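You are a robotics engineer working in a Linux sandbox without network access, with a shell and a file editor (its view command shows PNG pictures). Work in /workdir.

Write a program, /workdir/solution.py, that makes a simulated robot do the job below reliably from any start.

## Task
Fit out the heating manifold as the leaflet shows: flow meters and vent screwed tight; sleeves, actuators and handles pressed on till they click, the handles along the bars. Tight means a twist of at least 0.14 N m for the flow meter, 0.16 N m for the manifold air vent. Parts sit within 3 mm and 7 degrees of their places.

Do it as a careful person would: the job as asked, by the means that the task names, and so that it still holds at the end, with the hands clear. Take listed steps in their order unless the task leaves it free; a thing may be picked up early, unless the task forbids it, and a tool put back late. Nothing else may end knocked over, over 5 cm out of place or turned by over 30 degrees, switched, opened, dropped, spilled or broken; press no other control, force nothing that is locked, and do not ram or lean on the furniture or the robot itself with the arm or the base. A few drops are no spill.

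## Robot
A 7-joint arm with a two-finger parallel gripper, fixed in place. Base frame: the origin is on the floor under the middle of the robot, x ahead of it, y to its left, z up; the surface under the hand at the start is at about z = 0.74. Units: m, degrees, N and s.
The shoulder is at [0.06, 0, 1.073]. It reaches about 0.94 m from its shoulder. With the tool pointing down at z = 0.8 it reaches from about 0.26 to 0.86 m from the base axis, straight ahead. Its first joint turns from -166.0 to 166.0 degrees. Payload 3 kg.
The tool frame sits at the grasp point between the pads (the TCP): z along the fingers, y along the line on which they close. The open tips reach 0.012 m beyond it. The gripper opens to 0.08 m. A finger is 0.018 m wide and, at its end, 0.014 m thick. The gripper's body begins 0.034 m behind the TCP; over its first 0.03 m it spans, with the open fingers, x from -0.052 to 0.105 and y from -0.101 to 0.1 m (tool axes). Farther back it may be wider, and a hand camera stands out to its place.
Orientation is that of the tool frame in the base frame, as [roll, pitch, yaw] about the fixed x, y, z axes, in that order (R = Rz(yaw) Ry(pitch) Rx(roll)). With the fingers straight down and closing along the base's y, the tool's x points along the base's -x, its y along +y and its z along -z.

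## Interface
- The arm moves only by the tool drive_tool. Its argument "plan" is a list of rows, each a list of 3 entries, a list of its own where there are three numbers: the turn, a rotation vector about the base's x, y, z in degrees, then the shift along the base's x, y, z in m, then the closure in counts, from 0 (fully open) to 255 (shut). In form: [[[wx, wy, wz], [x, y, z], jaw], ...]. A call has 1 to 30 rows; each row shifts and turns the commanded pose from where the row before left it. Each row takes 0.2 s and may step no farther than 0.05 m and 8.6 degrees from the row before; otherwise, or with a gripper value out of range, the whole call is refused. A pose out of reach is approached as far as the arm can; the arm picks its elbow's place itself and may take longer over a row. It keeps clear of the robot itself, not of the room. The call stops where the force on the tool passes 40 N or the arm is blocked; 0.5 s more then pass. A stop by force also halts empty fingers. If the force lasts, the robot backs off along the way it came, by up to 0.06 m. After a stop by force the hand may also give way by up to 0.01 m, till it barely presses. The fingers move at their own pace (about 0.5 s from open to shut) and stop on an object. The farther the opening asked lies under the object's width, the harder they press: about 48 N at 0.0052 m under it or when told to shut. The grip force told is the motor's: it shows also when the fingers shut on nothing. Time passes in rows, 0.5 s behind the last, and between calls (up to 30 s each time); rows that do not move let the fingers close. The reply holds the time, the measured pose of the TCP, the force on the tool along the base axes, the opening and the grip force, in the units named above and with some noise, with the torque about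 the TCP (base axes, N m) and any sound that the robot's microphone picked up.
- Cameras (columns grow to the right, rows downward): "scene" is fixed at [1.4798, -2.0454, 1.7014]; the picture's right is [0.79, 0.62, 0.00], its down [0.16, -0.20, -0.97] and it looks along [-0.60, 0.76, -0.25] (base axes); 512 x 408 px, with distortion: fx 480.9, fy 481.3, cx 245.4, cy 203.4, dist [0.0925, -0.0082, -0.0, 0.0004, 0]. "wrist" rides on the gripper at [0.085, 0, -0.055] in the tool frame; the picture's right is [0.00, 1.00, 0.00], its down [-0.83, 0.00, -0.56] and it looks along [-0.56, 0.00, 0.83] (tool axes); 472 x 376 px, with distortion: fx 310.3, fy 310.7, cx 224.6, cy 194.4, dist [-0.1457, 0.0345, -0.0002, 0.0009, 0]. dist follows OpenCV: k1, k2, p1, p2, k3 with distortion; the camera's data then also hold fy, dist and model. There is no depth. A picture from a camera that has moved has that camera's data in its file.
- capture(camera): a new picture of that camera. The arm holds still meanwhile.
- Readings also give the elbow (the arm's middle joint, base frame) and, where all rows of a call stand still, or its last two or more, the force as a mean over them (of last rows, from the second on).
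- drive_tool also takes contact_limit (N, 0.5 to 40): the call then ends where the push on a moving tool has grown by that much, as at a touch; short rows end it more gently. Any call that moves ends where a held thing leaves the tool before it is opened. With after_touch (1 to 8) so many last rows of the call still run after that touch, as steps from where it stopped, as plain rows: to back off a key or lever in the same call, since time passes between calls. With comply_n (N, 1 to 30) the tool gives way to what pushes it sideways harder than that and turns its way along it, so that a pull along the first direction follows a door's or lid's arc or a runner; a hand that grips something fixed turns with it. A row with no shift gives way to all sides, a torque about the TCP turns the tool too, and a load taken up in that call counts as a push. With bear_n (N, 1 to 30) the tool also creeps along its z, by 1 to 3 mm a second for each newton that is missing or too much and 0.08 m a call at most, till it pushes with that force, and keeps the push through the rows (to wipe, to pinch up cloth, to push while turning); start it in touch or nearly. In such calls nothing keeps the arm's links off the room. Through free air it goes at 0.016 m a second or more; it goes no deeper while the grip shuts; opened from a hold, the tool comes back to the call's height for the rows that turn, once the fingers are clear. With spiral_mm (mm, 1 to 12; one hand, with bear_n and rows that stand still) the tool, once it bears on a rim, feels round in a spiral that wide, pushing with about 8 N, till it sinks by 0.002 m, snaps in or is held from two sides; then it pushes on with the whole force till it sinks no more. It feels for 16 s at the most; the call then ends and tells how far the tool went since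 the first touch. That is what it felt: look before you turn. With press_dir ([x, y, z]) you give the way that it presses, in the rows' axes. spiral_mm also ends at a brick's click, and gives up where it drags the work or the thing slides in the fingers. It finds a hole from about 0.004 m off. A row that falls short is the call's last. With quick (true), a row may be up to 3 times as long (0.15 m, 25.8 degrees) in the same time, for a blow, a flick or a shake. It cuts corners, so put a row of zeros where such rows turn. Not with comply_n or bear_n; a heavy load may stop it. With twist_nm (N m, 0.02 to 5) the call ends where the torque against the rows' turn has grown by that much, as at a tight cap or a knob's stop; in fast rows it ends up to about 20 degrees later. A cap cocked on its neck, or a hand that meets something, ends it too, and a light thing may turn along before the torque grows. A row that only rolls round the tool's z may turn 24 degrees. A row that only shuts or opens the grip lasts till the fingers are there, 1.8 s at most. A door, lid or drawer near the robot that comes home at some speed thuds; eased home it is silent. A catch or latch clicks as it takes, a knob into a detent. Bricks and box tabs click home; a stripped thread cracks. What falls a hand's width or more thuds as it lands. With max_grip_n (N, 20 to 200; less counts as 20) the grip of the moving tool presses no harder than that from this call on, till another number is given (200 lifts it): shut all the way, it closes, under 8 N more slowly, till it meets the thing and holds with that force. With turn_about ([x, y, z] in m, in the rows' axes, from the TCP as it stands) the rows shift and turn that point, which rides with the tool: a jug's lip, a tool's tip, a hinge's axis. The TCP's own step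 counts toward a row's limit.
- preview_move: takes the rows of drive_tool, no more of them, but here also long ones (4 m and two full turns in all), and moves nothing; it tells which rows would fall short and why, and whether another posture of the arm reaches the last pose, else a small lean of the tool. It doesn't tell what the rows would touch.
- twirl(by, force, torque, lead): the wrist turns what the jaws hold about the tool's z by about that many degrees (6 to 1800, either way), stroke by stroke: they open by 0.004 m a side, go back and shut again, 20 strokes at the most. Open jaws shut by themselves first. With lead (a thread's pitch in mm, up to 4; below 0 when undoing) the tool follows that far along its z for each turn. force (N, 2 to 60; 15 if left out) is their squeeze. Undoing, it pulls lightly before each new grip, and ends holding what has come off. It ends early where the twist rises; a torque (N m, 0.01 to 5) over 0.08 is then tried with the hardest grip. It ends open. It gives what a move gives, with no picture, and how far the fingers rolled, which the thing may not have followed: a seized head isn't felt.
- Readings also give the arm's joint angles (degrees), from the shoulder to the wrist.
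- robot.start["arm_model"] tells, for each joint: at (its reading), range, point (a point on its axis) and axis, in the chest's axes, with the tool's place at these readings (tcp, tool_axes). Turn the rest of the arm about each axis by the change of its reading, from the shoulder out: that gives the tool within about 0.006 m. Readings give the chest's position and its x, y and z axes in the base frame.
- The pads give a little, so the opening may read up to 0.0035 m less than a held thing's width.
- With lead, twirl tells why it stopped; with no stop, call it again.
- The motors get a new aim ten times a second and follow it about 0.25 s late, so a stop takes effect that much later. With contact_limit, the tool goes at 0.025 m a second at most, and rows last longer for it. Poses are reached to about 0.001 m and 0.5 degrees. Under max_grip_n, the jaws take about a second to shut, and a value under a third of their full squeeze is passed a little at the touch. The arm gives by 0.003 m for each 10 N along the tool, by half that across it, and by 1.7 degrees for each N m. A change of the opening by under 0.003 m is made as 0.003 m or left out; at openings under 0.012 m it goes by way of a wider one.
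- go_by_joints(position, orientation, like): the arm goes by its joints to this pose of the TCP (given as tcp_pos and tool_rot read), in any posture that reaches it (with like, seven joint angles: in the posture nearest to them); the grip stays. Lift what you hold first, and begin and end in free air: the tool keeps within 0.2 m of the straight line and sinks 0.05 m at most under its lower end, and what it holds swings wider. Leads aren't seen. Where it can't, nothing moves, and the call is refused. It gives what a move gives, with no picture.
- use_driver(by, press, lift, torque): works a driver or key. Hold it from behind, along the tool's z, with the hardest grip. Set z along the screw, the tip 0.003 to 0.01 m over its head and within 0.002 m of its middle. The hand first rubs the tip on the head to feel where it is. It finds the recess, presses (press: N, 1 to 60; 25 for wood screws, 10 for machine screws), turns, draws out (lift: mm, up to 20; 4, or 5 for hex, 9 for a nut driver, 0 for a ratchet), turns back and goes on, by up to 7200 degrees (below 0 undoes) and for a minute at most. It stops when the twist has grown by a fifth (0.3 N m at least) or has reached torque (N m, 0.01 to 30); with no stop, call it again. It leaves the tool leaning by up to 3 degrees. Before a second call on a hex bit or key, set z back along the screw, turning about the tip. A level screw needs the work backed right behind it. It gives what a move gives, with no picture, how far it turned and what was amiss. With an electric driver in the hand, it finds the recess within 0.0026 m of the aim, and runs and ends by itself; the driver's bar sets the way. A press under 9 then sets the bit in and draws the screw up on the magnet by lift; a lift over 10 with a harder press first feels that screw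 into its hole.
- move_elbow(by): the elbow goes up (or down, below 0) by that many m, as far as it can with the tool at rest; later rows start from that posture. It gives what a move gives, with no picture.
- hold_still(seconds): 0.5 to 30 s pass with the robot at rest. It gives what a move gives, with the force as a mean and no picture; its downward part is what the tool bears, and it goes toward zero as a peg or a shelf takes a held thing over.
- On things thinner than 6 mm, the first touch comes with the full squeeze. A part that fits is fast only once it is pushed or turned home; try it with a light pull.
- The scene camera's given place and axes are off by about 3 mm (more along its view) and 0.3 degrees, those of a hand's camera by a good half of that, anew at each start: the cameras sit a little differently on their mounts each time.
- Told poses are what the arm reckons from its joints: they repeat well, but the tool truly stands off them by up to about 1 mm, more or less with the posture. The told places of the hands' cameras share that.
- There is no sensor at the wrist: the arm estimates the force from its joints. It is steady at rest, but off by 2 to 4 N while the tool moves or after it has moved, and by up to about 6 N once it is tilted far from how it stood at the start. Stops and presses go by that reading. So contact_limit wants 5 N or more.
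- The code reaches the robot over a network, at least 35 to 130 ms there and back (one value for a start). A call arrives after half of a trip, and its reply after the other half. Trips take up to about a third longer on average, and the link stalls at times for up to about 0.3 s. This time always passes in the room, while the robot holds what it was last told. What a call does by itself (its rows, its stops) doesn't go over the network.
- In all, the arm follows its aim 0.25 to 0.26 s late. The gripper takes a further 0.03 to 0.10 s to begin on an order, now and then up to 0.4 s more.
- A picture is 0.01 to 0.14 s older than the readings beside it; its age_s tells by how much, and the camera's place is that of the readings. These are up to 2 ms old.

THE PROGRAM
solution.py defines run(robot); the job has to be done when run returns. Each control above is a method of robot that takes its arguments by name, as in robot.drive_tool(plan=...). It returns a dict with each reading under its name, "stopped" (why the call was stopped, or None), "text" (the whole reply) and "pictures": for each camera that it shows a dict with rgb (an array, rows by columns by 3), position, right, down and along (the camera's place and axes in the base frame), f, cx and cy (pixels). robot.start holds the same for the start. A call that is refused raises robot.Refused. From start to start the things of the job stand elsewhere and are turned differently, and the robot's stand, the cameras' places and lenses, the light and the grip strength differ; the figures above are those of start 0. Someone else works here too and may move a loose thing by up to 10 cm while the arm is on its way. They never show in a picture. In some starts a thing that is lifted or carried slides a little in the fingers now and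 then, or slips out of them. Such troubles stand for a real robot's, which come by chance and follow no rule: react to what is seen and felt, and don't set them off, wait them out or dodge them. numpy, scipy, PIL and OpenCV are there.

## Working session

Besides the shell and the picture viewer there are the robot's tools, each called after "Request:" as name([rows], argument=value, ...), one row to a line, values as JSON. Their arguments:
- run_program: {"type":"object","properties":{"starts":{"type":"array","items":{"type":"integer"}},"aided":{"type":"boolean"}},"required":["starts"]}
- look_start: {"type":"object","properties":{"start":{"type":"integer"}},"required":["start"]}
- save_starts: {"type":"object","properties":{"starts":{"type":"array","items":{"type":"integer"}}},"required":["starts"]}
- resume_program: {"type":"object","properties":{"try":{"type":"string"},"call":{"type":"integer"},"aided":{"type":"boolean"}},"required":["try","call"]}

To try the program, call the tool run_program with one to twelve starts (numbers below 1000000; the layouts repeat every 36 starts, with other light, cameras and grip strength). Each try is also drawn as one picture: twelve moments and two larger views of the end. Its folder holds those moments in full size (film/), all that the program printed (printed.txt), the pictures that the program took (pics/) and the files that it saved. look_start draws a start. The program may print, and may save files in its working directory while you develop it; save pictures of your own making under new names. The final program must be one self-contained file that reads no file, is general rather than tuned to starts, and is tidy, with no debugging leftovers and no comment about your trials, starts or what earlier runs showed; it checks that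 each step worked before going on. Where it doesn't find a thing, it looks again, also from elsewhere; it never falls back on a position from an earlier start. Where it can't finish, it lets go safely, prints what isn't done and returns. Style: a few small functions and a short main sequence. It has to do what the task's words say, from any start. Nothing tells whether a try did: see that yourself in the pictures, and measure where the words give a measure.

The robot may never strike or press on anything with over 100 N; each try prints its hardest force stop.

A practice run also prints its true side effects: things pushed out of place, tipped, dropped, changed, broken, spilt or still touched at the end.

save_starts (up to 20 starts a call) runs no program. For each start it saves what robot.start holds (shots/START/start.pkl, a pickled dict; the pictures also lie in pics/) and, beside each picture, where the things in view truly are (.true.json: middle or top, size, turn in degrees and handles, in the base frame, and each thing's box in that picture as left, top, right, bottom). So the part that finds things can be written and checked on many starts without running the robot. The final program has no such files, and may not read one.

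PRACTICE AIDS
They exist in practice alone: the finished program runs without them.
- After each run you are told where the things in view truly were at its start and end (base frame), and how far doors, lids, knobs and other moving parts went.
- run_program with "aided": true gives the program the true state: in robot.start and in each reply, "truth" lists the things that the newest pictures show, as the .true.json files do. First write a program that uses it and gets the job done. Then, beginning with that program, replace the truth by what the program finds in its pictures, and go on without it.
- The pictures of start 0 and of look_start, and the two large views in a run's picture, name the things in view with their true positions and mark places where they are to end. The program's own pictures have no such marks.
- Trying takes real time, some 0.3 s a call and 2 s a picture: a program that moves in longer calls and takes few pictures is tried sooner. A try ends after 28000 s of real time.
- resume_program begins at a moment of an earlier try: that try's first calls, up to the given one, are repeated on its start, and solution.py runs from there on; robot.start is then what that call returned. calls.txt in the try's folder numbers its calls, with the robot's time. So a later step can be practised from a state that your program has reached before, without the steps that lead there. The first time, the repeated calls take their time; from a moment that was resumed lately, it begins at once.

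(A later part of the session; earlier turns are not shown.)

```bash
cd /workdir && ls src dev && wc -l src/*.py && cat src/a_head.py src/b_shapes.py
```

```text
dev:
base.py
build.py
cam.py
data.py
dims.py
fallen.py
fposes.py
ik.py
inhand.py
inhand_try.py
lay.py
lg.sh
lib.py
meas.py
moves.py
rl.py
sh.py
slides.py
t.py
t1.py
t2.py
t3.py
t4.py
t5.py
t6.py
t7.py
t8.py
tid.py
tplan.py
tsurvey.py
x_drop.py
x_short.py

src:
a_head.py
b_shapes.py
c_vision.py
d_plan.py
e_arm.py
f_bench.py
g_job.py
z_dev.py
   90 src/a_head.py
  198 src/b_shapes.py
  238 src/c_vision.py
  143 src/d_plan.py
  116 src/e_arm.py
  166 src/f_bench.py
  258 src/g_job.py
   50 src/z_dev.py
 1259 total
"""Fit out the heating manifold as its leaflet shows, guided by the wrist camera.

Lengths are in mm and angles in degrees; a pose is a 4 x 4 matrix in the base frame.
"""
from dataclasses import dataclass
from functools import lru_cache
from itertools import product

import cv2
import numpy as np
from numpy.linalg import inv, norm
from scipy.optimize import least_squares
from scipy.spatial import ConvexHull
from scipy.spatial.transform import Rotation

BENCH = 740
SHOULDER = np.array([60, 0, 1073])


class Mishap(Exception):
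    """A step did not work out."""


# ---------------------------------------------------------------- poses

def shift(x=0.0, y=0.0, z=0.0):
    pose = np.eye(4)
    pose[:3, 3] = x, y, z
    return pose


def turn(x=0.0, y=0.0, z=0.0):
    pose = np.eye(4)
    pose[:3, :3] = cv2.Rodrigues(np.radians([float(x), y, z]))[0]
    return pose


def nudge(six):
    return shift(*six[:3]) @ turn(*six[3:])


def apply(pose, points):
    return np.asarray(points, float) @ pose[:3, :3].T + pose[:3, 3]


def place_of(pose):
    return pose[:3, 3].copy()


def heading(vector):
    return np.degrees(np.arctan2(vector[1], vector[0]))


def yaw_of(pose):
    return heading((pose[1, 1], -pose[0, 1]))


def lean_of(pose):
    return np.degrees(np.arccos(np.clip(pose[2, 2], -1, 1)))


def apart(a, b):
    return norm(a[:2, 3] - b[:2, 3])


def wrap(angle, period=360):
    return (angle + period / 2) % period - period / 2


def unit(vectors):
    return vectors / (norm(vectors, axis=-1, keepdims=True) + 1e-9)


def stance(place, yaw, tilt=0.0):
    """A tool pose with level jaws: the camera looks towards yaw, and tilt swings the fingers that way."""
    return shift(*place) @ turn(z=yaw) @ turn(y=180 - tilt)


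def tilt_of(tool):
    fingers = (turn(z=-yaw_of(tool)) @ tool)[:3, 2]
    return heading((-fingers[2], fingers[0]))


def bearing(tool):
    return heading(place_of(tool) - SHOULDER)


def twist_of(tool):
    """How far the wrist is turned from the middle of its range."""
    return wrap(yaw_of(tool) - bearing(tool) - 45)


# ---------------------------------------------------------------- shapes

class Solid:
    """A convex piece of a thing, with points along its edges."""

    def __init__(self, colour, corners):
        self.colour, self.corners = colour, np.asarray(corners, float)
        hull = ConvexHull(self.corners)
        self.planes = np.unique(hull.equations.round(5), axis=0)
        edges = []
        for face, side in product(range(len(hull.simplices)), range(3)):
            other = hull.neighbors[face, side]
            normals = hull.equations[[face, other], :3]
            if other > face and normals[0] @ normals[1] < 0.9999:
                a, b = self.corners[np.delete(hull.simplices[face], side)]
                count = max(1, round(norm(b - a) / 2))
                edges += [[a + (b - a) * (k + 0.5) / count, unit(b - a), *normals] for k in range(count)]
        self.edges = np.array(edges)

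    def outside(self, points):
        """How far each point lies beyond each face."""
        return points @ self.planes[:, :3].T + self.planes[:, 3]

    def hides(self, points, eye, margin):
        rate = (eye - points) @ self.planes[:, :3].T + 1e-9
        reach = (margin - self.outside(points)) / rate
        return np.where(rate < 0, reach, 0).max(axis=1) < np.where(rate > 0, reach, 1).min(axis=1)

    def skin(self, step=5):
        """Points spread over the surface."""
        spans = zip(self.corners.min(axis=0), self.corners.max(axis=0))
        grid = np.array(list(product(*[np.linspace(a, b, int((b - a) / step) + 2) for a, b in spans])))
        depth = self.outside(grid).max(axis=1)
        return np.r_[grid[(depth < 0.01) & (depth > 1 - step)], self.edges[::2, 0], self.corners]


def lathe(colour, *rings, at=np.eye(4), sides=32):
    """The solid spanned by rings, each (radius, height)."""
    angle = np.arange(sides) * 2 * np.pi / sides
    return Solid(colour, apply(at, [[r * np.cos(a), r * np.sin(a), z] for r, z in rings for a in angle]))


def loft(colour, *levels):
    """The solid spanned by rectangles, each (x range, y range, z)."""
    return Solid(colour, [(x, y, z) for xs, ys, z in levels for x in xs for y in ys])


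def corners_of(solids, pose):
    return apply(pose, np.concatenate([solid.corners for solid in solids]))


def outline(solids, eye):
    """Points and directions of the creases and contours that show from the eye."""
    solids = [solid for solid in solids if solid.colour != 'clear']
    edges = np.concatenate([solid.edges for solid in solids])
    facing = np.einsum('nij,nj->ni', edges[:, 2:], eye - edges[:, 0]) > 0
    crease = (edges[:, 2] * edges[:, 3]).sum(axis=1) < 0.88
    edges = edges[(facing[:, 0] != facing[:, 1]) | (crease & facing[:, 0])]
    for solid in solids:
        edges = edges[~solid.hides(edges[:, 0], eye, -0.15)]
    return edges[:, 0], edges[:, 1]


@lru_cache
def fingers(opening):
    """The fingers in the tool's frame."""
    def span(side, inner, outer):
        return side * (opening / 2 + inner), side * (opening / 2 + outer)
    return [loft('plain', *[((-half, half), span(side, inner, outer), z) for half, inner, outer, z in levels])
            for side in (-1, 1)
            for levels in ([(9, 0, 14, 12), (9.5, 0, 15.5, -8)], [(9.5, 3, 16, -7), (11, 6, 29, -34)])]


PALM = [loft('plain', ((-17, 17), (-101, 101), -33), ((-26, 26), (-104, 104), -60), ((-33, 33), (-104, 104), -100)),
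        loft('plain', ((-53, 0), (-25, 25), -44), ((-53, 0), (-25, 25), -100)),
        loft('plain', ((72, 98), (-15, 15), -47), ((66, 107), (-15, 15), -58), ((66, 107), (-15, 15), -90)),
        loft('plain', ((0, 70), (-15, 15), -66), ((0, 70), (-15, 15), -100)),
        lathe('plain', (50, -100), (55, -260), sides=12)]
DRUM = lathe('plain', (57, -58), (57, 130), at=turn(x=-90), sides=12)
FOREARM = Solid('plain', np.r_[DRUM.corners, lathe('plain', (57, -260), (57, -259), sides=12).corners]).skin(12)


@dataclass(eq=False)
class Kind:
    """A sort of part; its origin is on its axis, at the face that it sits on."""
    name: str
    solids: list
    width: float    # between the pads
    waist: tuple    # the stretch of its axis that is so wide
    grip: float     # the best height to hold it at
    leans: tuple    # the angles from upright at which it can rest on the bench
    level: float    # height of its seat over the bench
    entry: float    # how far above its seat it meets the fitting
    period: int = 0         # a turn that leaves it looking the same, 0 if it is round
    torque: float = 0.0     # N m to screw it tight with
    clicks: bool = False

    def __post_init__(self):
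        self.corners = corners_of(self.solids, np.eye(4))
        self.head = [solid for solid in self.solids if solid.corners[:, 2].max() > 0.5]
        self.middle = np.array([0, 0, (self.corners[:, 2].min() + self.corners[:, 2].max()) / 2])

    def grounding(self, pose):
        """The shift that brings a part so posed to rest on the origin."""
        return shift(*-apply(pose, self.middle)[:2], -apply(pose, self.corners)[:, 2].min())


@dataclass(eq=False)
class Part:
    kind: Kind
    pose: np.ndarray
    handy: bool = False     # known to stay within easy reach

    @property
    def middle(self):
        return apply(self.pose, self.kind.middle)

    def distance(self, point):
        """How far the point lies outside the part, seen from above."""
        plan = cv2.convexHull(np.float32(apply(self.pose, self.kind.corners)[:, :2]))
        return -cv2.pointPolygonTest(plan, (float(point[0]), float(point[1])), True)


def peg(length, *seals):
    return [lathe('brass', (7, -length), (7.9, 1 - length), (7.9, 0))] + [
        lathe('brass', (8.1, z - 0.8), (8.1, z + 0.8)) for z in seals]


def thermometer(colour):
    solids = [lathe('plain', (3.6, -15.6), (3.6, 0)), lathe(colour, (19.5, 0), (19.5, 11), (18.3, 13.3)),
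              lathe('white', (14.2, 13.2), (14.2, 13.4))]
    return Kind(f'{colour} thermometer', solids, 38.5, (0, 12), 15, (0, 43, 90, 180), 92, 15)


def handle(colour):
    wing = [(6, 0), (19.3, 0), (27.9, 8.2), (27.9, 21.5), (18, 21.5), (6, 12.2)]
    solids = [Solid(colour, [(side * x, y, z) for x, z in wing for y in (-4.5, 4.5)]) for side in (-1, 1)]
    solids.append(lathe(colour, (9.7, 0), (9.7, 13.3), (8.3, 16)))
    return Kind(f'{colour} handle', solids, 19.4, (7, 16), 15, (0, 90, 180), 84, 8, period=180, clicks=True)


INSERT = Kind('valve insert', peg(15.2, -4.2, -10.2) + [
    lathe('brass', (11.7, 0), (11.7, 11.5), at=turn(z=30), sides=6), lathe('brass', (4.5, 11.5), (4.5, 16.7)),
    lathe('plain', (1.8, 16.7), (1.8, 21), sides=16)], 20, (0, 12), 15, (0, 90), 92, 15, period=60)
METER = Kind('flow meter', peg(12, -4) + [
    lathe('black', (12.2, 0), (12.2, 13.3)), lathe('clear', (7, 13.3), (7, 50)),
    lathe('plain', (4.3, 39.5), (4.3, 42.5))], 14, (28, 50), 29, (0, 99), 92, 12, torque=0.24)
VENT = Kind('air vent', peg(12.2, -4.2) + [
    lathe('plain', (10.8, 0), (10.8, 6.8)), lathe('brass', (12.2, 6.8), (16, 10.7), (16, 34.5)),
    lathe('brass', (16.9, 34.5), (16.9, 42.2), (14, 43.7)), lathe('black', (4.7, 43.7), (4.7, 52.7))],
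    33, (11, 42), 30, (0, 88), 92, 12, torque=0.26)
SLEEVE = Kind('sleeve', [
    lathe('plain', (14.2, -0.1), (14.2, 0.1)), lathe('red', (16.7, 0), (16.7, 29.7)),
    lathe('black', (7.4, 29.6), (7.4, 29.8))], 33, (0, 30), 32, (0, 90, 180), 80, 35, clicks=True)
ACTUATOR = Kind('actuator', [
    lathe('white', (15, -0.1), (15, 0.1)), lathe('white', (18, 0), (18, 10.2)),
    lathe('white', (20.5, 10.2), (20.5, 48.3)), lathe('white', (20.5, 48.3), (16.5, 52.5)),
    lathe('blue', (9, 52.5), (9, 54))], 40.5, (10, 48), 35, (0, 90, 180), 80, 24, clicks=True)
DIALS = {colour: thermometer(colour) for colour in ('red', 'blue')}
HANDLES = {colour: handle(colour) for colour in ('red', 'blue')}

# The board's frame lies on its top, at its middle hole.
BOARD = [loft('wood', ((-100, 100), (-100, 100), -18), ((-100, 100), (-100, 100), 0))]
HOLE = [lathe('black', (8, -0.2), (8, 0))]
HOLES = [(kind, shift(x, y)) for (y, x), kind in zip(product((-68, 0, 68), repeat=2),
                                                     [INSERT] * 3 + [METER] * 3 + [*DIALS.values(), VENT])]

# The manifold's frame lies on the bench under its middle; x runs from the valves to the vent.
FLOW, RETURN = -52, 52
PORTS, POCKET, STEM, END = (55, 0, -55), -112, -175, 113


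def bar(y, colour):
    """One bar's body, and the fittings on it whose edges can be measured."""
    along = shift(0, y, 60) @ turn(y=90)
    body = [loft('white', ((-131, 131), (y - 16, y + 16), 44), ((-131, 131), (y - 16, y + 16), 76)),
            lathe('brass', (17, -213), (17, -131), at=along, sides=12),
            lathe('brass', (19.5, -213), (19.5, -200), at=along, sides=12),
            lathe(colour, (17.2, -161), (17.2, -153), at=along, sides=12),
            lathe('brass', (10, 76), (10, 82), at=shift(END, y), sides=12)]
    fittings = [lathe('brass', (8.8, 74), (8.8, 83.8), at=shift(STEM, y)),
                lathe('white', (4, 83.8), (4, 92), at=shift(STEM, y), sides=20)]
    fittings += [lathe('brass', (16.3, 76), (16.3, 79.3), at=shift(x, y)) for x in PORTS]
    for x, outer, inner in [(POCKET, 8.8, 5.8)] + [(x, 12.8, 9.6) for x in PORTS + (END,) * (y == FLOW)]:
        fittings += [lathe('brass', (outer, 76), (outer, 92), at=shift(x, y)),
                     lathe('plain', (inner, 91.9), (inner, 92.1), at=shift(x, y))]
    return body, fittings


BODY, FITTINGS = (sum(pieces, []) for pieces in zip(bar(FLOW, 'red'), bar(RETURN, 'blue')))

# The leaflet's steps in their order: what goes where on the manifold.
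LEAFLET = ([(INSERT, x, RETURN) for x in PORTS] + [(METER, x, FLOW) for x in PORTS] + [(VENT, END, FLOW)]
           + [(SLEEVE, x, FLOW) for x in PORTS] + [(ACTUATOR, x, RETURN) for x in PORTS]
           + [(DIALS['blue'], POCKET, RETURN), (DIALS['red'], POCKET, FLOW)]
           + [(HANDLES['blue'], STEM, RETURN), (HANDLES['red'], STEM, FLOW)])
```

```bash
cd /workdir && cat src/c_vision.py src/d_plan.py
```

```text
# ---------------------------------------------------------------- seeing

def ramp(value, low, high):
    return np.clip((value - low) / (high - low), 0, 1)


def sample(image, pixels):
    pixels = np.clip(pixels, -9, 9999).astype(np.float32)
    return cv2.remap(image, pixels[..., 0], pixels[..., 1], cv2.INTER_LINEAR)


def wood_tone(picture):
    """The bench's colour in an overview, which stands for the light and the camera's cast."""
    tone = np.log(picture['rgb'].reshape(-1, 3) + 8.0)
    yellow = tone[:, 0] - tone[:, 2]
    return np.median(tone[(yellow > 0.25) & (yellow < 1.1) & (tone[:, 1] > np.median(tone[:, 1]))], axis=0)


def colours_of(picture, wood):
    """How much each pixel looks like each colour, from 0 to 1."""
    red, green, blue = np.moveaxis(np.log(cv2.GaussianBlur(picture['rgb'], (3, 3), 0.6) + 8.0) - wood, 2, 0)
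    warm, yellow, light = red - green, green - blue, np.maximum(np.maximum(red, green), blue)
    brassy = yellow - 1.6 * np.clip(warm, -0.2, 0.15)
    return {'red': ramp(warm - 0.7 * yellow, 0.35, 0.7) * ramp(light, -2.4, -1.9),
            'blue': ramp(-warm - yellow, 0.85, 1.2) * ramp(light, -2.0, -1.5),
            'brass': ramp(brassy, 0.1, 0.28) * ramp(yellow - warm, -0.15, 0) * ramp(light, -1.9, -1.4),
            'white': ramp(-warm - yellow, 0.2, 0.4) * ramp(-warm - yellow, 1.2, 0.85) * ramp(light, -1.2, -0.7),
            'black': ramp(light, -0.7, -1.2)}


class View:
    """A wrist picture with its camera; things are the (solids, pose) known to be there."""

    def __init__(self, picture, mount, wood, things):
        self.lens, self.things = picture, things
        self.told = np.eye(4)
        self.told[:3] = np.transpose([picture['right'], picture['down'], picture['along'], picture['position'] * 1000])
        self.pose = self.told @ nudge(mount)
        self.tone = np.log(picture['rgb'] + np.float32(14))
        self.slopes = [cv2.Sobel(cv2.GaussianBlur(self.tone, (0, 0), 0.8), -1, k, 1 - k) / 4 for k in (1, 0)]
        self.colours = {name: np.float32(image) for name, image in colours_of(picture, wood).items()}

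    @property
    def eye(self):
        return place_of(self.pose)

    def project(self, points, camera=None):
        local = apply(inv(self.pose if camera is None else camera), points)
        flat = np.clip(local[..., :2] / np.maximum(local[..., 2:], 1), -2, 2)
        x, y, square = flat[..., 0], flat[..., 1], (flat ** 2).sum(axis=-1)
        lens = self.lens
        k1, k2, p1, p2, k3 = lens['dist']
        bend = 1 + square * (k1 + square * (k2 + square * k3))
        return np.stack([lens['cx'] + lens['f'] * (x * bend + 2 * p1 * x * y + p2 * (square + 2 * x * x)),
                         lens['cy'] + lens['fy'] * (y * bend + 2 * p2 * x * y + p1 * (square + 2 * y * y))], axis=-1)

    def unexplained(self):
        """The colours, with those of the known things blanked out."""
        free = np.ones(self.tone.shape[:2], np.float32)
        for solids, pose in self.things:
            for solid in solids * (solids is not BOARD):
                cv2.fillConvexPoly(free, cv2.convexHull(np.int32(self.project(apply(pose, solid.corners)))), 0)
        return {name: image * cv2.erode(free, np.ones((5, 5))) for name, image in self.colours.items()}

    def cast(self, points, z):
        """Where the lines of sight through the points meet the level z."""
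        return self.eye[:2] + (points[:, :2] - self.eye[:2]) * (z - self.eye[2]) / (points[:, 2:] - self.eye[2])

    def edges(self, solids, pose):
        """The points of a thing's outline that should be in sight, and the way across it in the picture."""
        points, tangents = outline(solids, apply(inv(pose), self.eye))
        pixels = self.project(apply(pose, points))
        along = unit(self.project(apply(pose, points + 0.2 * tangents)) - pixels)
        shown = np.flatnonzero((pixels > 6).all(axis=1) & (pixels < np.array(self.tone.shape[1::-1]) - 7).all(axis=1))
        for others, at in self.things:
            if others is solids and apart(at, pose) < 15:
                continue
            for solid in others:
                shown = shown[~solid.hides(apply(inv(at) @ pose, points[shown]), apply(inv(at), self.eye), 0.7)]
        if len(shown) < 12:
            raise Mishap('out of sight')
        return points[shown], along[shown, ::-1] * [1, -1]


def pattern(view, things, centre, level, cell):
    """Weights for each colour, on a plan at that level round the centre, that match the look of the things."""
    pieces = []
    for solid, pose in sorted([(solid, pose) for solids, pose in things for solid in solids if solid.colour != 'clear'],
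                              key=lambda piece: -norm(apply(piece[1], piece[0].corners.mean(axis=0)) - view.eye)):
        pieces.append((solid.colour.replace('white', 'plain'), apply(pose, solid.corners)))
        lit = solid.edges[(solid.edges[:, 2:] @ pose[2, :3]).max(axis=1) > 0.55, 0]
        if solid.colour == 'white':     # white sides take on the bench's colour
            pieces.append(('white', apply(pose, lit)))
    hulls = [(view.cast(corners, level) - centre) / cell for _, corners in pieces]
    half = int(max(np.abs(hull).max() for hull in hulls)) + 6
    labels = np.zeros((2 * half + 1,) * 2, np.uint8)
    for k, hull in enumerate(hulls):
        cv2.fillConvexPoly(labels, cv2.convexHull(np.int32((hull + half) * 16)), k + 1, shift=4)
    colours = np.array([''] + [colour for colour, _ in pieces])[labels]
    masks = {name: colours == name for name in view.colours if (colours == name).any()}
    halo = (cv2.dilate(labels, np.ones((9, 9))) > 0) & (labels == 0)
    total = sum(np.sqrt(mask.sum()) for mask in masks.values())
    return {name: (mask / mask.sum() - halo / halo.sum()) * np.sqrt(mask.sum()) / total for name, mask in masks.items()}


def scan(view, colours, things, attitudes, centre, span, cell, count=1):
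    """The best (score, pose) matches by colour within span of the centre, over the given attitudes."""
    level = np.percentile([z for solids, pose in things for z in corners_of(solids, attitudes[0] @ pose)[:, 2]], 80)
    patterns = [pattern(view, [(solids, shift(*centre[:2]) @ attitude @ pose) for solids, pose in things],
                        centre[:2], level, cell) for attitude in attitudes]
    half = int(span / cell) + max(len(weights) for each in patterns for weights in each.values()) // 2
    x, y = np.meshgrid(*[middle + np.arange(-half, half + 1) * cell for middle in centre[:2]])
    pixels = view.project(np.dstack([x, y, np.full_like(x, level)]))
    plans = {name: sample(image, pixels) for name, image in colours.items()}
    scores = [sum(cv2.filter2D(plans[name], -1, np.float32(weights)) for name, weights in each.items())
              for each in patterns]
    scores = np.where(np.hypot(x - centre[0], y - centre[1]) > span, -1, scores)
    found = []
    for _ in range(count):
        k, row, column = np.unravel_index(scores.argmax(), scores.shape)
        found.append((scores[k, row, column], shift(x[row, column], y[row, column]) @ attitudes[k]))
        scores[:, np.hypot(x - x[row, column], y - y[row, column]) < 22] = -1
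    return found


def contrast(view, solids, poses):
    """For each of these like poses, how much of the thing's outline the picture bears out, from 0 to 1."""
    points, across = view.edges(solids, poses[0])
    every = len(points) // 400 + 1
    pixels = view.project(points[::every] @ np.swapaxes(poses[:, :3, :3], 1, 2) + poses[:, None, :3, 3])
    (u, v), (du, dv) = across[::every].T[..., None], [sample(slope, pixels) for slope in view.slopes]
    strength = np.maximum(norm(du * u + dv * v, axis=2) - 2 * norm(du * v - dv * u, axis=2), 0)
    return (strength / (strength + 0.12)).mean(axis=1)


def trace(view, solids, pose, reach):
    """The outline's points, the picture's edges found within reach pixels of them, the ways across and the weights."""
    points, across = view.edges(solids, pose)
    pixels, offsets = view.project(apply(pose, points)), np.arange(-reach - 1, reach + 1.01, 0.25)
    lines = pixels[:, None] + offsets[:, None] * across[:, None]
    profiles = sum(sample(view.tone, lines + side * across[:, None, ::-1] * [1, -1]) for side in (-1.5, -0.5, 0.5, 1.5))
    slope, middles = norm(profiles[:, 6:] - profiles[:, :-6], axis=2) / 4, offsets[4:-4]
    peaks = slope[:, 1:-1] * (slope[:, 1:-1] >= np.maximum(slope[:, :-2], slope[:, 2:]))
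    best = (peaks * np.exp(-(middles / reach) ** 2)).argmax(axis=1)
    strength = peaks[np.arange(len(points)), best]
    return points, pixels + middles[best, None] * across, across, strength / (strength + 0.15)


def misfit(view, traced, pose, camera=None):
    """The outline's distances from the edges found, in pixels, with far ones made to count for little."""
    points, found, across, weight = traced
    errors = ((view.project(apply(pose, points), camera) - found) * across).sum(axis=1)
    return weight * np.sign(errors) * np.sqrt(0.5 * np.log1p(errors ** 2 / 0.5))


def budge(pose, six, frame):
    """The pose after a shift along and a turn about the frame's axes."""
    return frame @ nudge(six) @ inv(frame) @ pose


def refine(view, solids, pose, frame, stiffness):
    """Fit a pose to the edges; stiffness holds back each of the six ways to budge it."""
    six = np.zeros(6)
    for reach in (3, 2, 1.5):
        traced = trace(view, solids, budge(pose, six, frame), reach)
        six = least_squares(lambda six: np.r_[misfit(view, traced, budge(pose, six, frame)), six * stiffness],
                            six, method='lm', max_nfev=60).x
    return budge(pose, six, frame)


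FLAT = (0.05, 0.05, 50, 50, 50, 0.05)


def locate(view, solids, pose, span, turns=(0,), frame=None, stiffness=FLAT):
    """(contrast, pose) of a thing that may have slid by span and turned in the frame's plane, by default the level."""
    frame = shift(*place_of(pose)) if frame is None else frame
    steps = np.linspace(0, span, int(span * 200 / norm(view.eye - place_of(pose))) + 2)
    offsets = np.array([shift(x, y) for x, y in product(np.r_[steps, -steps[1:]], repeat=2)])
    fits = []
    for angle in turns:
        poses = frame @ offsets @ turn(z=angle) @ inv(frame) @ pose
        scores = contrast(view, solids, poses) - 0.002 * norm(offsets[:, :2, 3], axis=1)
        fits.append((scores.max(), poses[scores.argmax()]))
    fit = refine(view, solids, max(fits, key=lambda fit: fit[0])[1], frame, stiffness)
    return contrast(view, solids, fit[None])[0], fit


def attitudes_of(kind, lean, level):
    """The poses, over the origin, of a part that rests with this lean on a surface at that level."""
    in_hole = level > BENCH and not lean
    rest = shift(z=level) @ (np.eye(4) if in_hole else kind.grounding(turn(x=lean)) @ turn(x=lean))
    return [turn(z=yaw) @ rest for yaw in range(0, 360 if lean % 180 else kind.period or 1, 15)]


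def match(view, kind, attitudes, place, span, swing=180):
    """(score, part): how well the colours and edges near the place bear out a part in about such an attitude."""
    thing = [(kind.head if lean_of(attitudes[0]) < 20 else kind.solids, np.eye(4))]
    part = Part(kind, scan(view, view.colours, thing, attitudes, place, span, 1.5)[0][1])
    swing = swing if 20 < lean_of(part.pose) < 160 else kind.period / 2
    turns = np.arange(-swing, swing + 1, 7.5)
    try:
        edges, part.pose = locate(view, kind.solids, part.pose, 4, turns, shift(*part.middle))
    except Mishap:
        return 0, part
    colour = scan(view, view.colours, thing, [shift(*-part.middle[:2]) @ part.pose], part.middle, 1.5, 1.5)[0][0]
    part.scores = colour, edges  #DEV
    return min(colour + 2 * edges, 4.5 * colour), part


def calibrate(views, pose):
    """Fit the manifold's pose and the camera's true seat on the hand to close views from several sides."""
    fits = [locate(view, FITTINGS, pose, 8, (-1, 0, 1), stiffness=(0.05, 0.05, 0.5, 9, 9, 0.05)) for view in views]
    note('calibration', [round(float(fit[0]), 2) for fit in fits])  #DEV
    traces = [(view, trace(view, FITTINGS, fit, 1.5)) for view, (score, fit) in zip(views, fits) if score > 0.35]
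    if len(traces) < 3:
        raise Mishap('the ports do not show clearly')
    stiffness = np.array([1, 1, 1, 10, 10, 10, 0.05, 0.05, 50, 500, 500, 0.05])

    def errors(guess):
        return np.concatenate([stiffness * guess] + [
            misfit(view, traced, pose @ nudge(guess[6:]), view.told @ nudge(guess[:6])) for view, traced in traces])

    pose = max(fits, key=lambda fit: fit[0])[1]
    pose = shift(*pose[:2, 3], BENCH) @ turn(z=yaw_of(pose))
    guess = least_squares(errors, np.zeros(12), method='lm').x
    return pose @ nudge(guess[6:]), guess[:6]


def find_leaflet(view, manifold):
    """The leaning leaflet behind the board, as a wedge in the manifold's frame."""
    x, y = np.meshgrid(np.arange(-560, 0, 4.0), np.arange(100, 400, 4.0))
    points = np.dstack([x, y, 0 * x])
    paper = np.uint8(sample(view.unexplained()['white'], view.project(apply(manifold, points))) > 0.4)
    paper = cv2.morphologyEx(paper, cv2.MORPH_CLOSE, np.ones((5, 5)))
    foot = points[cv2.morphologyEx(paper, cv2.MORPH_OPEN, np.ones((13, 13))) > 0]
    return [Solid('plain', np.r_[foot - (0, 10, 0), foot + (0, 160, 270)])] if len(foot) else []


# ---------------------------------------------------------------- planning

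UPPER_ARM, LOWER_ARM, HAND = (82.5, 316), (-82.5, 384), (88, 207)       # across and along each link
MARGINS = {9: 0, 5: 12, 2: 40}      # room left round the hand, and what it costs to have so little
TILTS = (0, -10, -20, -30, -40, -45, -50, -55, 10)
SPOTS = sorted(product(range(-150, 151, 75), (-185, -250)), key=lambda spot: abs(spot[0]) / 4 - spot[1])
DETOUR = 300        # the cost of putting a part down on the way


def posture(tool):
    """(joint angles, the wrist's pose) with the elbow at its highest, or None if the tool is out of reach."""
    spin, fingers = np.radians(np.arange(-110, 111)), tool[:3, 2]
    side = np.cross((0, 0, 1), place_of(tool) - SHOULDER)
    side = unit(side - fingers * (side @ fingers))
    hinges = np.outer(np.cos(spin), side) + np.outer(np.sin(spin), np.cross(fingers, side))
    wrists = apply(tool, (0, 0, -HAND[1])) + HAND[0] * np.cross(hinges, fingers) - SHOULDER
    reach, swing = norm(wrists, axis=1), np.arctan2(wrists[:, 1], wrists[:, 0])

    def slope(link, other, way):
        corner = (norm(link) ** 2 + reach ** 2 - norm(other) ** 2) / (2 * norm(link) * reach)
        return np.arccos(wrists[:, 2] / reach) + way * np.arccos(np.clip(corner, -1, 1)) - np.arctan2(*link)

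    upper, lower = slope(UPPER_ARM, LOWER_ARM, -1), slope(LOWER_ARM, UPPER_ARM, 1)
    forearms = np.c_[np.sin(lower) * np.cos(swing), np.sin(lower) * np.sin(swing), np.cos(lower)]
    skew = np.abs((forearms * hinges).sum(axis=1))
    k = np.argmin(skew + 0.004 * np.abs(spin))
    wrist = np.eye(4)
    wrist[:3] = np.transpose([np.cross(hinges[k], forearms[k]), hinges[k], forearms[k], wrists[k] + SHOULDER])
    swing, upper, lower = np.degrees([swing[k], upper[k], lower[k]])
    roll, hand = inv(turn(z=swing) @ turn(y=lower)) @ wrist, inv(wrist) @ tool
    bend, twist = heading(hand[2::-2, 2]), wrap(heading(hand[1, 1::-1]) + 45)
    if skew[k] < 0.02 and 260 < reach[k] < 714 and -25 < bend < 165 and abs(twist) < 150 and abs(twist_of(tool)) < 150:
        return np.array([swing, upper, 0, lower - upper, heading(roll[:, 0]), bend, twist - 45]), wrist
    return None


@lru_cache
def hand_points(opening):
    return np.concatenate([solid.skin() for solid in fingers(opening) + PALM])


class Terrain:
    """How high things stand, on a plan of the bench with a cell for each mm."""

    def __init__(self, things, manifold):
        self.corner, self.along = np.round(place_of(manifold)[:2]) - 700, yaw_of(manifold)
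        heights = np.full((1400, 1400), BENCH, np.float32)
        for solid, pose in [(solid, pose) for solids, pose in things for solid in solids]:
            cells = self.cells(apply(pose, solid.corners))
            box = tuple(slice(low, high + 1) for low, high in zip(cells.min(axis=0), cells.max(axis=0)))
            planes = solid.planes @ inv(pose)
            rise = np.where(np.abs(planes[:, 2]) < 1e-4, 1e-4, planes[:, 2])
            levels = -((np.moveaxis(np.mgrid[box], 0, 2) + self.corner) @ planes[:, :2].T + planes[:, 3]) / rise
            top, bottom = levels[..., rise > 0].min(axis=2), levels[..., rise < 0].max(axis=2)
            heights[box] = np.maximum(heights[box], np.where(top >= bottom, top, 0))
        self.heights = {margin: cv2.dilate(heights, cv2.getStructuringElement(cv2.MORPH_ELLIPSE, (2 * margin + 1,) * 2))
                        for margin in MARGINS}
        patch = [(x, y, 3) for x, y in product(range(-36, 37, 9), repeat=2)]
        self.spots = [manifold @ shift(*spot) for spot in SPOTS if self.under(apply(manifold @ shift(*spot), patch), 9)]

    def cells(self, points):
        return np.clip(np.round(points[:, :2] - self.corner).astype(int), 0, 1399)

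    def under(self, points, margin):
        return (self.heights[margin][tuple(self.cells(points).T)] + 1.4 < points[:, 2]).all()

    def cost(self, tool, width):
        """(cost, opening) of coming straight down to this pose round a thing that wide; infinite without room."""
        for margin, cost in MARGINS.items():
            opening = min(round(width + 5 + 1.5 * margin), 80)
            if self.under(apply(tool, hand_points(opening)), margin):
                reached = posture(tool)
                if not reached or not self.under(apply(reached[1], FOREARM), 9):
                    break
                stretch = max(norm(place_of(reached[1]) - SHOULDER) - 690, 0)
                return cost + abs(twist_of(tool)) / 20 + abs(reached[0][4]) / 10 + stretch, opening
        return np.inf, 80

    def cheapest(self, ways, onward=lambda tool, width: 0):
        """(cost, tool pose, opening) of the best of these ways, each (cost, tool pose, width), given in rising order."""
        best = np.inf, None, 80
        for cost, tool, width in ways:
            if cost >= best[0]:
                break
            extra, opening = self.cost(tool, width)
            if cost + extra < best[0] and cost + extra + onward(tool, width) < best[0]:
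                best = cost + extra + onward(tool, width), tool, opening
        return best


def grasps(part):
    """The ways to hold a part between level jaws, the cheapest first."""
    kind, pose = part.kind, part.pose
    if abs(pose[2, 2]) > 0.9:
        spins = range(0, 360, 90 if kind.period == 180 else 10)
        yaws = {heading(pose[:, 0]) * bool(kind.period) + spin: abs(wrap(spin, kind.period or 10)) / 2 for spin in spins}
    else:
        yaws = {heading(pose[:, 2]) + spin: 0 for spin in (0, 180)}
    waist = apply(pose, [(0, 0, z) for z in range(*kind.waist)])
    ways = [(yaws[yaw] + 60 * bool(tilt) + abs(tilt) + 1.5 * abs(rise) + 2 * short, yaw, tilt, rise, short)
            for yaw, tilt, rise, short in product(yaws, TILTS, (9, 6, 3, 0, -4, -8, -12, -20), (0, 4, 8, 12))]
    for cost, yaw, tilt, rise, short in sorted(ways):
        tool = stance(apply(pose, (0, 0, kind.grip + rise)), yaw, tilt) @ shift(z=-short)
        x, _, z = apply(inv(tool), waist).T
        corners = apply(inv(tool) @ pose, kind.corners)
        if np.sum((np.abs(x) < 7.5) & (-7.5 < z) & (z < 10.5)) > 5 and corners[:, 2].min() > -31:
            across_wings = kind.period == 180 and abs(tool[:3, 1] @ pose[:3, 0]) > 0.7
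            yield cost, tool, np.ptp(corners[:, 1]) if across_wings else kind.width


def places(terrain, held, width, seat, lean_before):
    """The ways to put down a held part, the cheapest first: on its seat, or no less upright than it was on the bench."""
    kind, ways = held.kind, []
    slant = heading((stance((0, 0, 0), 0) @ held.pose)[2::-2, 2])
    if seat is not None and abs(slant) < (12 if kind.clicks else 48):
        for yaw in range(0, 360, kind.period or 15):
            ways.append((abs(slant), seat @ turn(z=yaw) @ inv(held.pose)))
    for lean, side, give in product(kind.leans, (1, -1), (0, 5, -5, 15, -15)):
        tilt = wrap(slant - side * lean + give)
        if -56 < tilt < 46 and lean < lean_before + 20 and (abs(give) < 9 or lean or kind.clicks) and (lean or side > 0):
            tool = kind.grounding(stance((0, 0, 0), 0, tilt) @ held.pose) @ stance((0, 0, 0), 0, tilt)
            if apply(tool, hand_points(80))[:, 2].min() > 1.4:
                cost = DETOUR + 3 * lean + 8 * abs(give)
                ways += [(cost + rank, spot @ turn(z=yaw) @ tool)
                         for rank, spot in enumerate(terrain.spots) for yaw in range(0, 360, 30)]
    return sorted([(cost + abs(wrap(yaw_of(tool) - terrain.along, 180)) / 3, tool, width) for cost, tool in ways],
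                  key=lambda way: way[0])


def plan(terrain, part, seat):
    """(cost, tool pose, opening) of the grasp that makes for the best move of the part."""
    known = {}

    def onward(tool, width):
        held = Part(part.kind, inv(tool) @ part.pose)
        key = *held.pose[:3, 2:].round(1).ravel(), round(width)
        if key not in known:
            known[key] = terrain.cheapest(places(terrain, held, width, seat, lean_of(part.pose)))[0]
        return known[key]

    return terrain.cheapest(grasps(part), onward)
```

```bash
cd /workdir && cat src/e_arm.py src/f_bench.py
```

```text
# ---------------------------------------------------------------- moving

CRUISE = BENCH + 230
SHUT = 255


def between(start, goal, step=45):
    """Poses along a straight line, with the wrist turning the way round that its range allows."""
    swing = twist_of(goal) - twist_of(start) + wrap(bearing(goal) - bearing(start))
    dip, way = tilt_of(goal) - tilt_of(start), place_of(goal) - place_of(start)
    count = int(max(norm(way) / step, np.hypot(swing, dip) / 7.5)) + 1
    return [stance(place_of(start) + way * share, yaw_of(start) + swing * share, tilt_of(start) + dip * share)
            for share in np.arange(1, count) / count] + [goal]


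def raised(tool, level):
    return shift(z=max(level - tool[2, 3], 0)) @ tool


class Arm:
    """The robot, spoken to in poses."""

    def __init__(self, robot):
        self.robot, self.reply, self.jaw, self.clicked = robot, robot.start, 0, False
        if 'tcp_pos' not in self.reply: self.call('hold_still', seconds=0.5)  #DEV

    @property
    def pose(self):
        pose = shift(*np.multiply(self.reply['tcp_pos'], 1000))
        pose[:3, :3] = Rotation.from_euler('xyz', self.reply['tool_rot'], degrees=True).as_matrix()
        return pose

    @property
    def opening(self):
        return self.reply['opening'] * 1000

    def off(self, goal):
        """How far the hand is from the goal, its turn counted in."""
        return max(norm(apply(self.pose, point) - apply(goal, point)) for point in ((0, 0, 0), (80, 0, 0), (0, 80, 0)))

    def call(self, control, **arguments):
        """Gives why the call was stopped, if it was."""
        try:
            self.reply = getattr(self.robot, control)(**arguments)
        except self.robot.Refused as refusal:
            return str(refusal)
        self.clicked |= any(sound in str(self.reply.get('heard')) for sound in ('snap', 'click'))
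        return self.reply['stopped']

    def follow(self, poses, **options):
        rows = [[Rotation.from_matrix(b[:3, :3] @ a[:3, :3].T).as_rotvec(degrees=True).tolist(),
                 ((b - a)[:3, 3] / 1000).tolist(), self.jaw] for a, b in zip([self.pose] + poses, poses)]
        for first in range(0, len(rows), 30):
            stopped = self.call('drive_tool', plan=rows[first:first + 30], **options)
            if stopped:
                return stopped
        return None

    def stay(self, rows=1, **options):
        return self.follow([self.pose] * rows, **options)

    def sweep(self, *goals):
        """Go through free air by straight lines, as far as the joints allow."""
        stopped = self.follow(sum((between(a, b) for a, b in zip((self.pose,) + goals, goals)), []))
        if stopped:
            raise Mishap(stopped)

    def move(self, *goals):
        self.sweep(*goals)
        if self.off(goals[-1]) > 4:
            self.sweep(goals[-1])
        if self.off(goals[-1]) > 8:
            raise Mishap('the arm fell short')

    def travel(self, goal):
        """Go over everything on the bench, and come down in the posture that the plans reckon with."""
        level = max(CRUISE, min(self.pose[2, 3], goal[2, 3]))
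        over = raised(goal, level)
        self.sweep(raised(self.pose, level), over)
        reached = posture(over)
        if reached and (self.off(over) > 8 or np.abs(reached[0] - self.reply['joint angles'])[[2, 4]].max() > 15):
            angles = Rotation.from_matrix(over[:3, :3]).as_euler('xyz', degrees=True).tolist()
            self.call('go_by_joints', position=list(place_of(over) / 1000), orientation=angles, like=list(reached[0]))
        self.move(*[over] * int(self.off(over) > 8), goal)

    def steady(self, goal):
        """Work off what the joints' friction has left of the way."""
        for _ in range(3):
            if apart(self.pose, goal) > 0.5:
                self.follow([goal])

    def feel(self, goal):
        """Go slowly till the first touch; gives how far above the goal that came."""
        self.follow(between(self.pose, goal, 4), contact_limit=7)
        return self.pose[2, 3] - goal[2, 3]

    def spread(self, opening):
        """Ask for this opening from the next move on."""
        self.jaw = round(SHUT * max(1 - opening / 80, 0))

    def grip(self):
        self.jaw = SHUT
        self.stay(max_grip_n=45)

    def release(self):
        self.spread(self.opening + 11)
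        self.stay()

    def withdraw(self):
        """Go straight up, slowly at first."""
        stopped = self.follow(between(self.pose, shift(z=20) @ self.pose, 10))
        if stopped:
            raise Mishap(stopped)
        self.sweep(raised(self.pose, CRUISE))


# ---------------------------------------------------------------- finding

CAMERA = shift(85, 0, -55) @ turn(y=-34.2)      # on the hand; its z is the line of sight
OVERVIEWS = [(-370, -30), (200, 0), (0, -130), (20, 130), (330, -130), (300, 100), (-230, -150), (-200, 60)]
CLOSE_UPS = list(product((0, -150, 150, -300, 300, -450), (-210, -90, 30, 150)))
LIKELY, SEATED = 1.35, 1.5      # the least scores of a match that is believed, anywhere and on a seat


def vantage(target, yaw, tilt, distance):
    """The tool pose that has the camera look at the target from that far."""
    return stance(target, yaw, tilt) @ turn(y=-34.2) @ shift(z=-distance) @ inv(CAMERA)


class Bench:
    """What is known of the things on the bench, and the looking that keeps it true."""

    def __init__(self, arm):
        self.arm, self.mount, self.wood = arm, np.zeros(6), None
        self.manifold, self.board, self.leaflet = None, None, []
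        self.loose, self.fitted, self.refuted = [], [], []
        self.held = None        # a Part whose pose is in the tool's frame

    def things(self, without=()):
        things = [(BODY, self.manifold), (FITTINGS, self.manifold), (self.leaflet, self.manifold), (BOARD, self.board)]
        things += [(part.kind.solids, part.pose) for part in self.loose + self.fitted if part not in without]
        return [thing for thing in things if thing[1] is not None]

    def terrain(self, *without):
        return Terrain(self.things(without), self.manifold)

    def to_do(self):
        """The parts that are still to be fitted, as they are to sit."""
        return [Part(kind, self.manifold @ shift(x, y, kind.level)) for kind, x, y in LEAFLET[len(self.fitted):]]

    def missing(self):
        """The kinds of the parts that are still needed and have not been found, each as often as it lacks."""
        kinds = [part.kind for part in self.to_do()]
        for part in self.loose:
            kinds.remove(part.kind)
        return kinds

    def level_at(self, point):
        on_board = self.board is not None and np.abs(apply(inv(self.board), point)[:2]).max() < 100
        return BENCH + 18 * on_board

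    def look(self, *without):
        picture = self.arm.robot.capture(camera='wrist')['pictures']['wrist']
        if self.manifold is None:
            self.wood = wood_tone(picture)
        hand = [(fingers(round(self.arm.opening)), self.arm.pose)]
        if self.held:
            hand.append((self.held.kind.solids, self.arm.pose @ self.held.pose))
        return View(picture, self.mount, self.wood, hand + self.things(without))

    def views(self, lookouts):
        """Pictures from those lookouts that the arm gets to, each (point, yaw, tilt, distance) by the manifold."""
        self.arm.spread(80)
        for point, yaw, tilt, distance in lookouts:
            tool = vantage(apply(self.manifold, point), yaw_of(self.manifold) + yaw, tilt, distance)
            if self.terrain().cost(tool, 80)[0] < np.inf:
                try:
                    self.arm.travel(tool)
                except Mishap as trouble:
                    print(f'A lookout is left out: {trouble}')
                    continue
                yield self.look()

    def find_manifold(self):
        attitudes = [shift(z=BENCH) @ turn(z=yaw) for yaw in range(0, 360, 5)]
        for side in (25, -15, 55, 5, 80, -45):
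            middle = turn(z=side)[:3, 0] * 610 + (SHOULDER[0], 0, BENCH)
            self.arm.travel(vantage(middle, side, -15, 560))
            view = self.look()
            score, pose = scan(view, view.unexplained(), [(BODY + FITTINGS, np.eye(4))], attitudes, middle, 300, 5)[0]
            note('manifold', side, score, pose)  #DEV
            if score > 0.28:
                score, pose = locate(view, FITTINGS, pose, 14, range(-4, 5))
                note('manifold', score, pose)  #DEV
                if score > 0.3:
                    return pose
        raise Mishap('the manifold is not to be seen')

    def measure_manifold(self):
        self.manifold = self.find_manifold()
        sides = (-20, 0, 0), (-50, 90, 0), (0, 90, -30), (-70, 180, 0), (30, 180, 0)
        views = list(self.views(((x, 0, 92), yaw, tilt, 185) for x, yaw, tilt in sides))
        self.manifold, self.mount = calibrate(views, self.manifold)
        note('measured', self.manifold, self.mount)  #DEV

    def find_board(self, view):
        things = [(kind.solids if kind in self.missing() else HOLE, hole) for kind, hole in HOLES]
        attitudes = [shift(z=BENCH + 18) @ turn(z=yaw) for yaw in range(0, 360, 3)]
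        score, pose = scan(view, view.unexplained(), things, attitudes, view.eye, 220, 2.5)[0]
        note('board', score, pose)  #DEV
        if score > 0.2:
            self.board = pose
            view.things.append((BOARD, pose))

    def identify(self, view, part, trusted):
        """(score, part) of the best match near a part, whichever way up it lies; likely ways get a bonus."""
        kind, place = part.kind, part.middle
        fits = [(match(view, kind, attitudes_of(kind, lean, self.level_at(place)), place, 14), kind.clicks and not lean)
                for lean in kind.leans]
        if trusted:
            fits.append((match(view, kind, [shift(*-place[:2]) @ part.pose], place, 10, 15), True))
        note('identify', kind.name, *['%d:%.2f' % (lean_of(p.pose), s) for (s, p), _ in fits], max(fits, key=lambda fit: fit[0][0] + 0.15 * fit[1])[0][1].pose, truth=kind)  #DEV
        return max(((score + 0.15 * likely, found) for (score, found), likely in fits), key=lambda fit: fit[0])

    def sightings(self, view, kind):
        """Parts of this kind that the colours suggest where nothing is known to be."""
        colours, thing, found = view.unexplained(), [(kind.solids, np.eye(4))], []
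        for lean, level in product(kind.leans, (BENCH, BENCH + 18)):
            found += [(score, Part(kind, pose), level) for score, pose in
                      scan(view, colours, thing, attitudes_of(kind, lean, level)[::2], view.eye, 340, 2.5, 5)]
        parts = []
        for score, part, level in sorted(found, key=lambda fit: -fit[0]):
            if score > 0.3 and level == self.level_at(part.middle) and all(p.distance(part.middle) > 3 for p in parts):
                parts.append(part)
        return parts

    def admit(self, view, fits):
        """Note the likely ones of these (score, part) matches, the best first."""
        for score, part in sorted(fits, key=lambda fit: -fit[0]):
            free = all(other.distance(part.middle) > 5 < part.distance(other.middle) for other in self.loose)
            doubts = sum(other.kind is part.kind and other.distance(part.middle) < 0 for other in self.refuted)
            if score - 0.25 * doubts > LIKELY and free and part.kind in self.missing():
                self.loose.append(part)
                view.things.append((part.kind.solids, part.pose))

    def study(self, view):
        """Note the parts that a view shows: first in the board's holes, then anywhere else."""
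        self.leaflet = self.leaflet or find_leaflet(view, self.manifold)
        if self.board is None:
            self.find_board(view)
        if self.board is not None:
            holes = [Part(kind, self.board @ hole) for kind, hole in HOLES if kind in self.missing()]
            self.admit(view, [self.identify(view, part, True) for part in holes])
        self.admit(view, [self.identify(view, part, False)
                          for kind in dict.fromkeys(self.missing()) for part in self.sightings(view, kind)])

    def on_seat(self, view):
        """(score, part) of the best match for the next part on its seat, fastened or not."""
        goal = self.to_do()[0]
        fits = [match(view, goal.kind, [shift(*-goal.middle[:2], lift) @ goal.pose], goal.middle, 2)
                for lift in (0, 2.5, 5)]
        note('on seat', goal.kind.name, *['%.2f+%.2f' % getattr(p, 'scores', (0, 0)) for s, p in fits])  #DEV
        return max(fits, key=lambda fit: fit[0])

    def survey(self):
        """Find every part that is still to be fitted; failing that, start afresh, as the board may have moved."""
        lookouts = [((x, y, 0), 180, -34.2, 420) for x, y in OVERVIEWS]
        lookouts += [((x, y, 0), 135, -34.2, 330) for x, y in CLOSE_UPS]
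        for _ in range(2):
            self.loose = []
            for view in self.views([(apply(inv(self.manifold), self.to_do()[0].middle), 180, -10, 170)]):
                score, part = self.on_seat(view)
                self.loose += [part] * int(score > SEATED)
            for view in self.views(lookouts):
                self.study(view)
                if not self.missing():
                    return
            if self.to_do()[0].kind not in self.missing():
                return
            self.board, self.refuted = None, []
```

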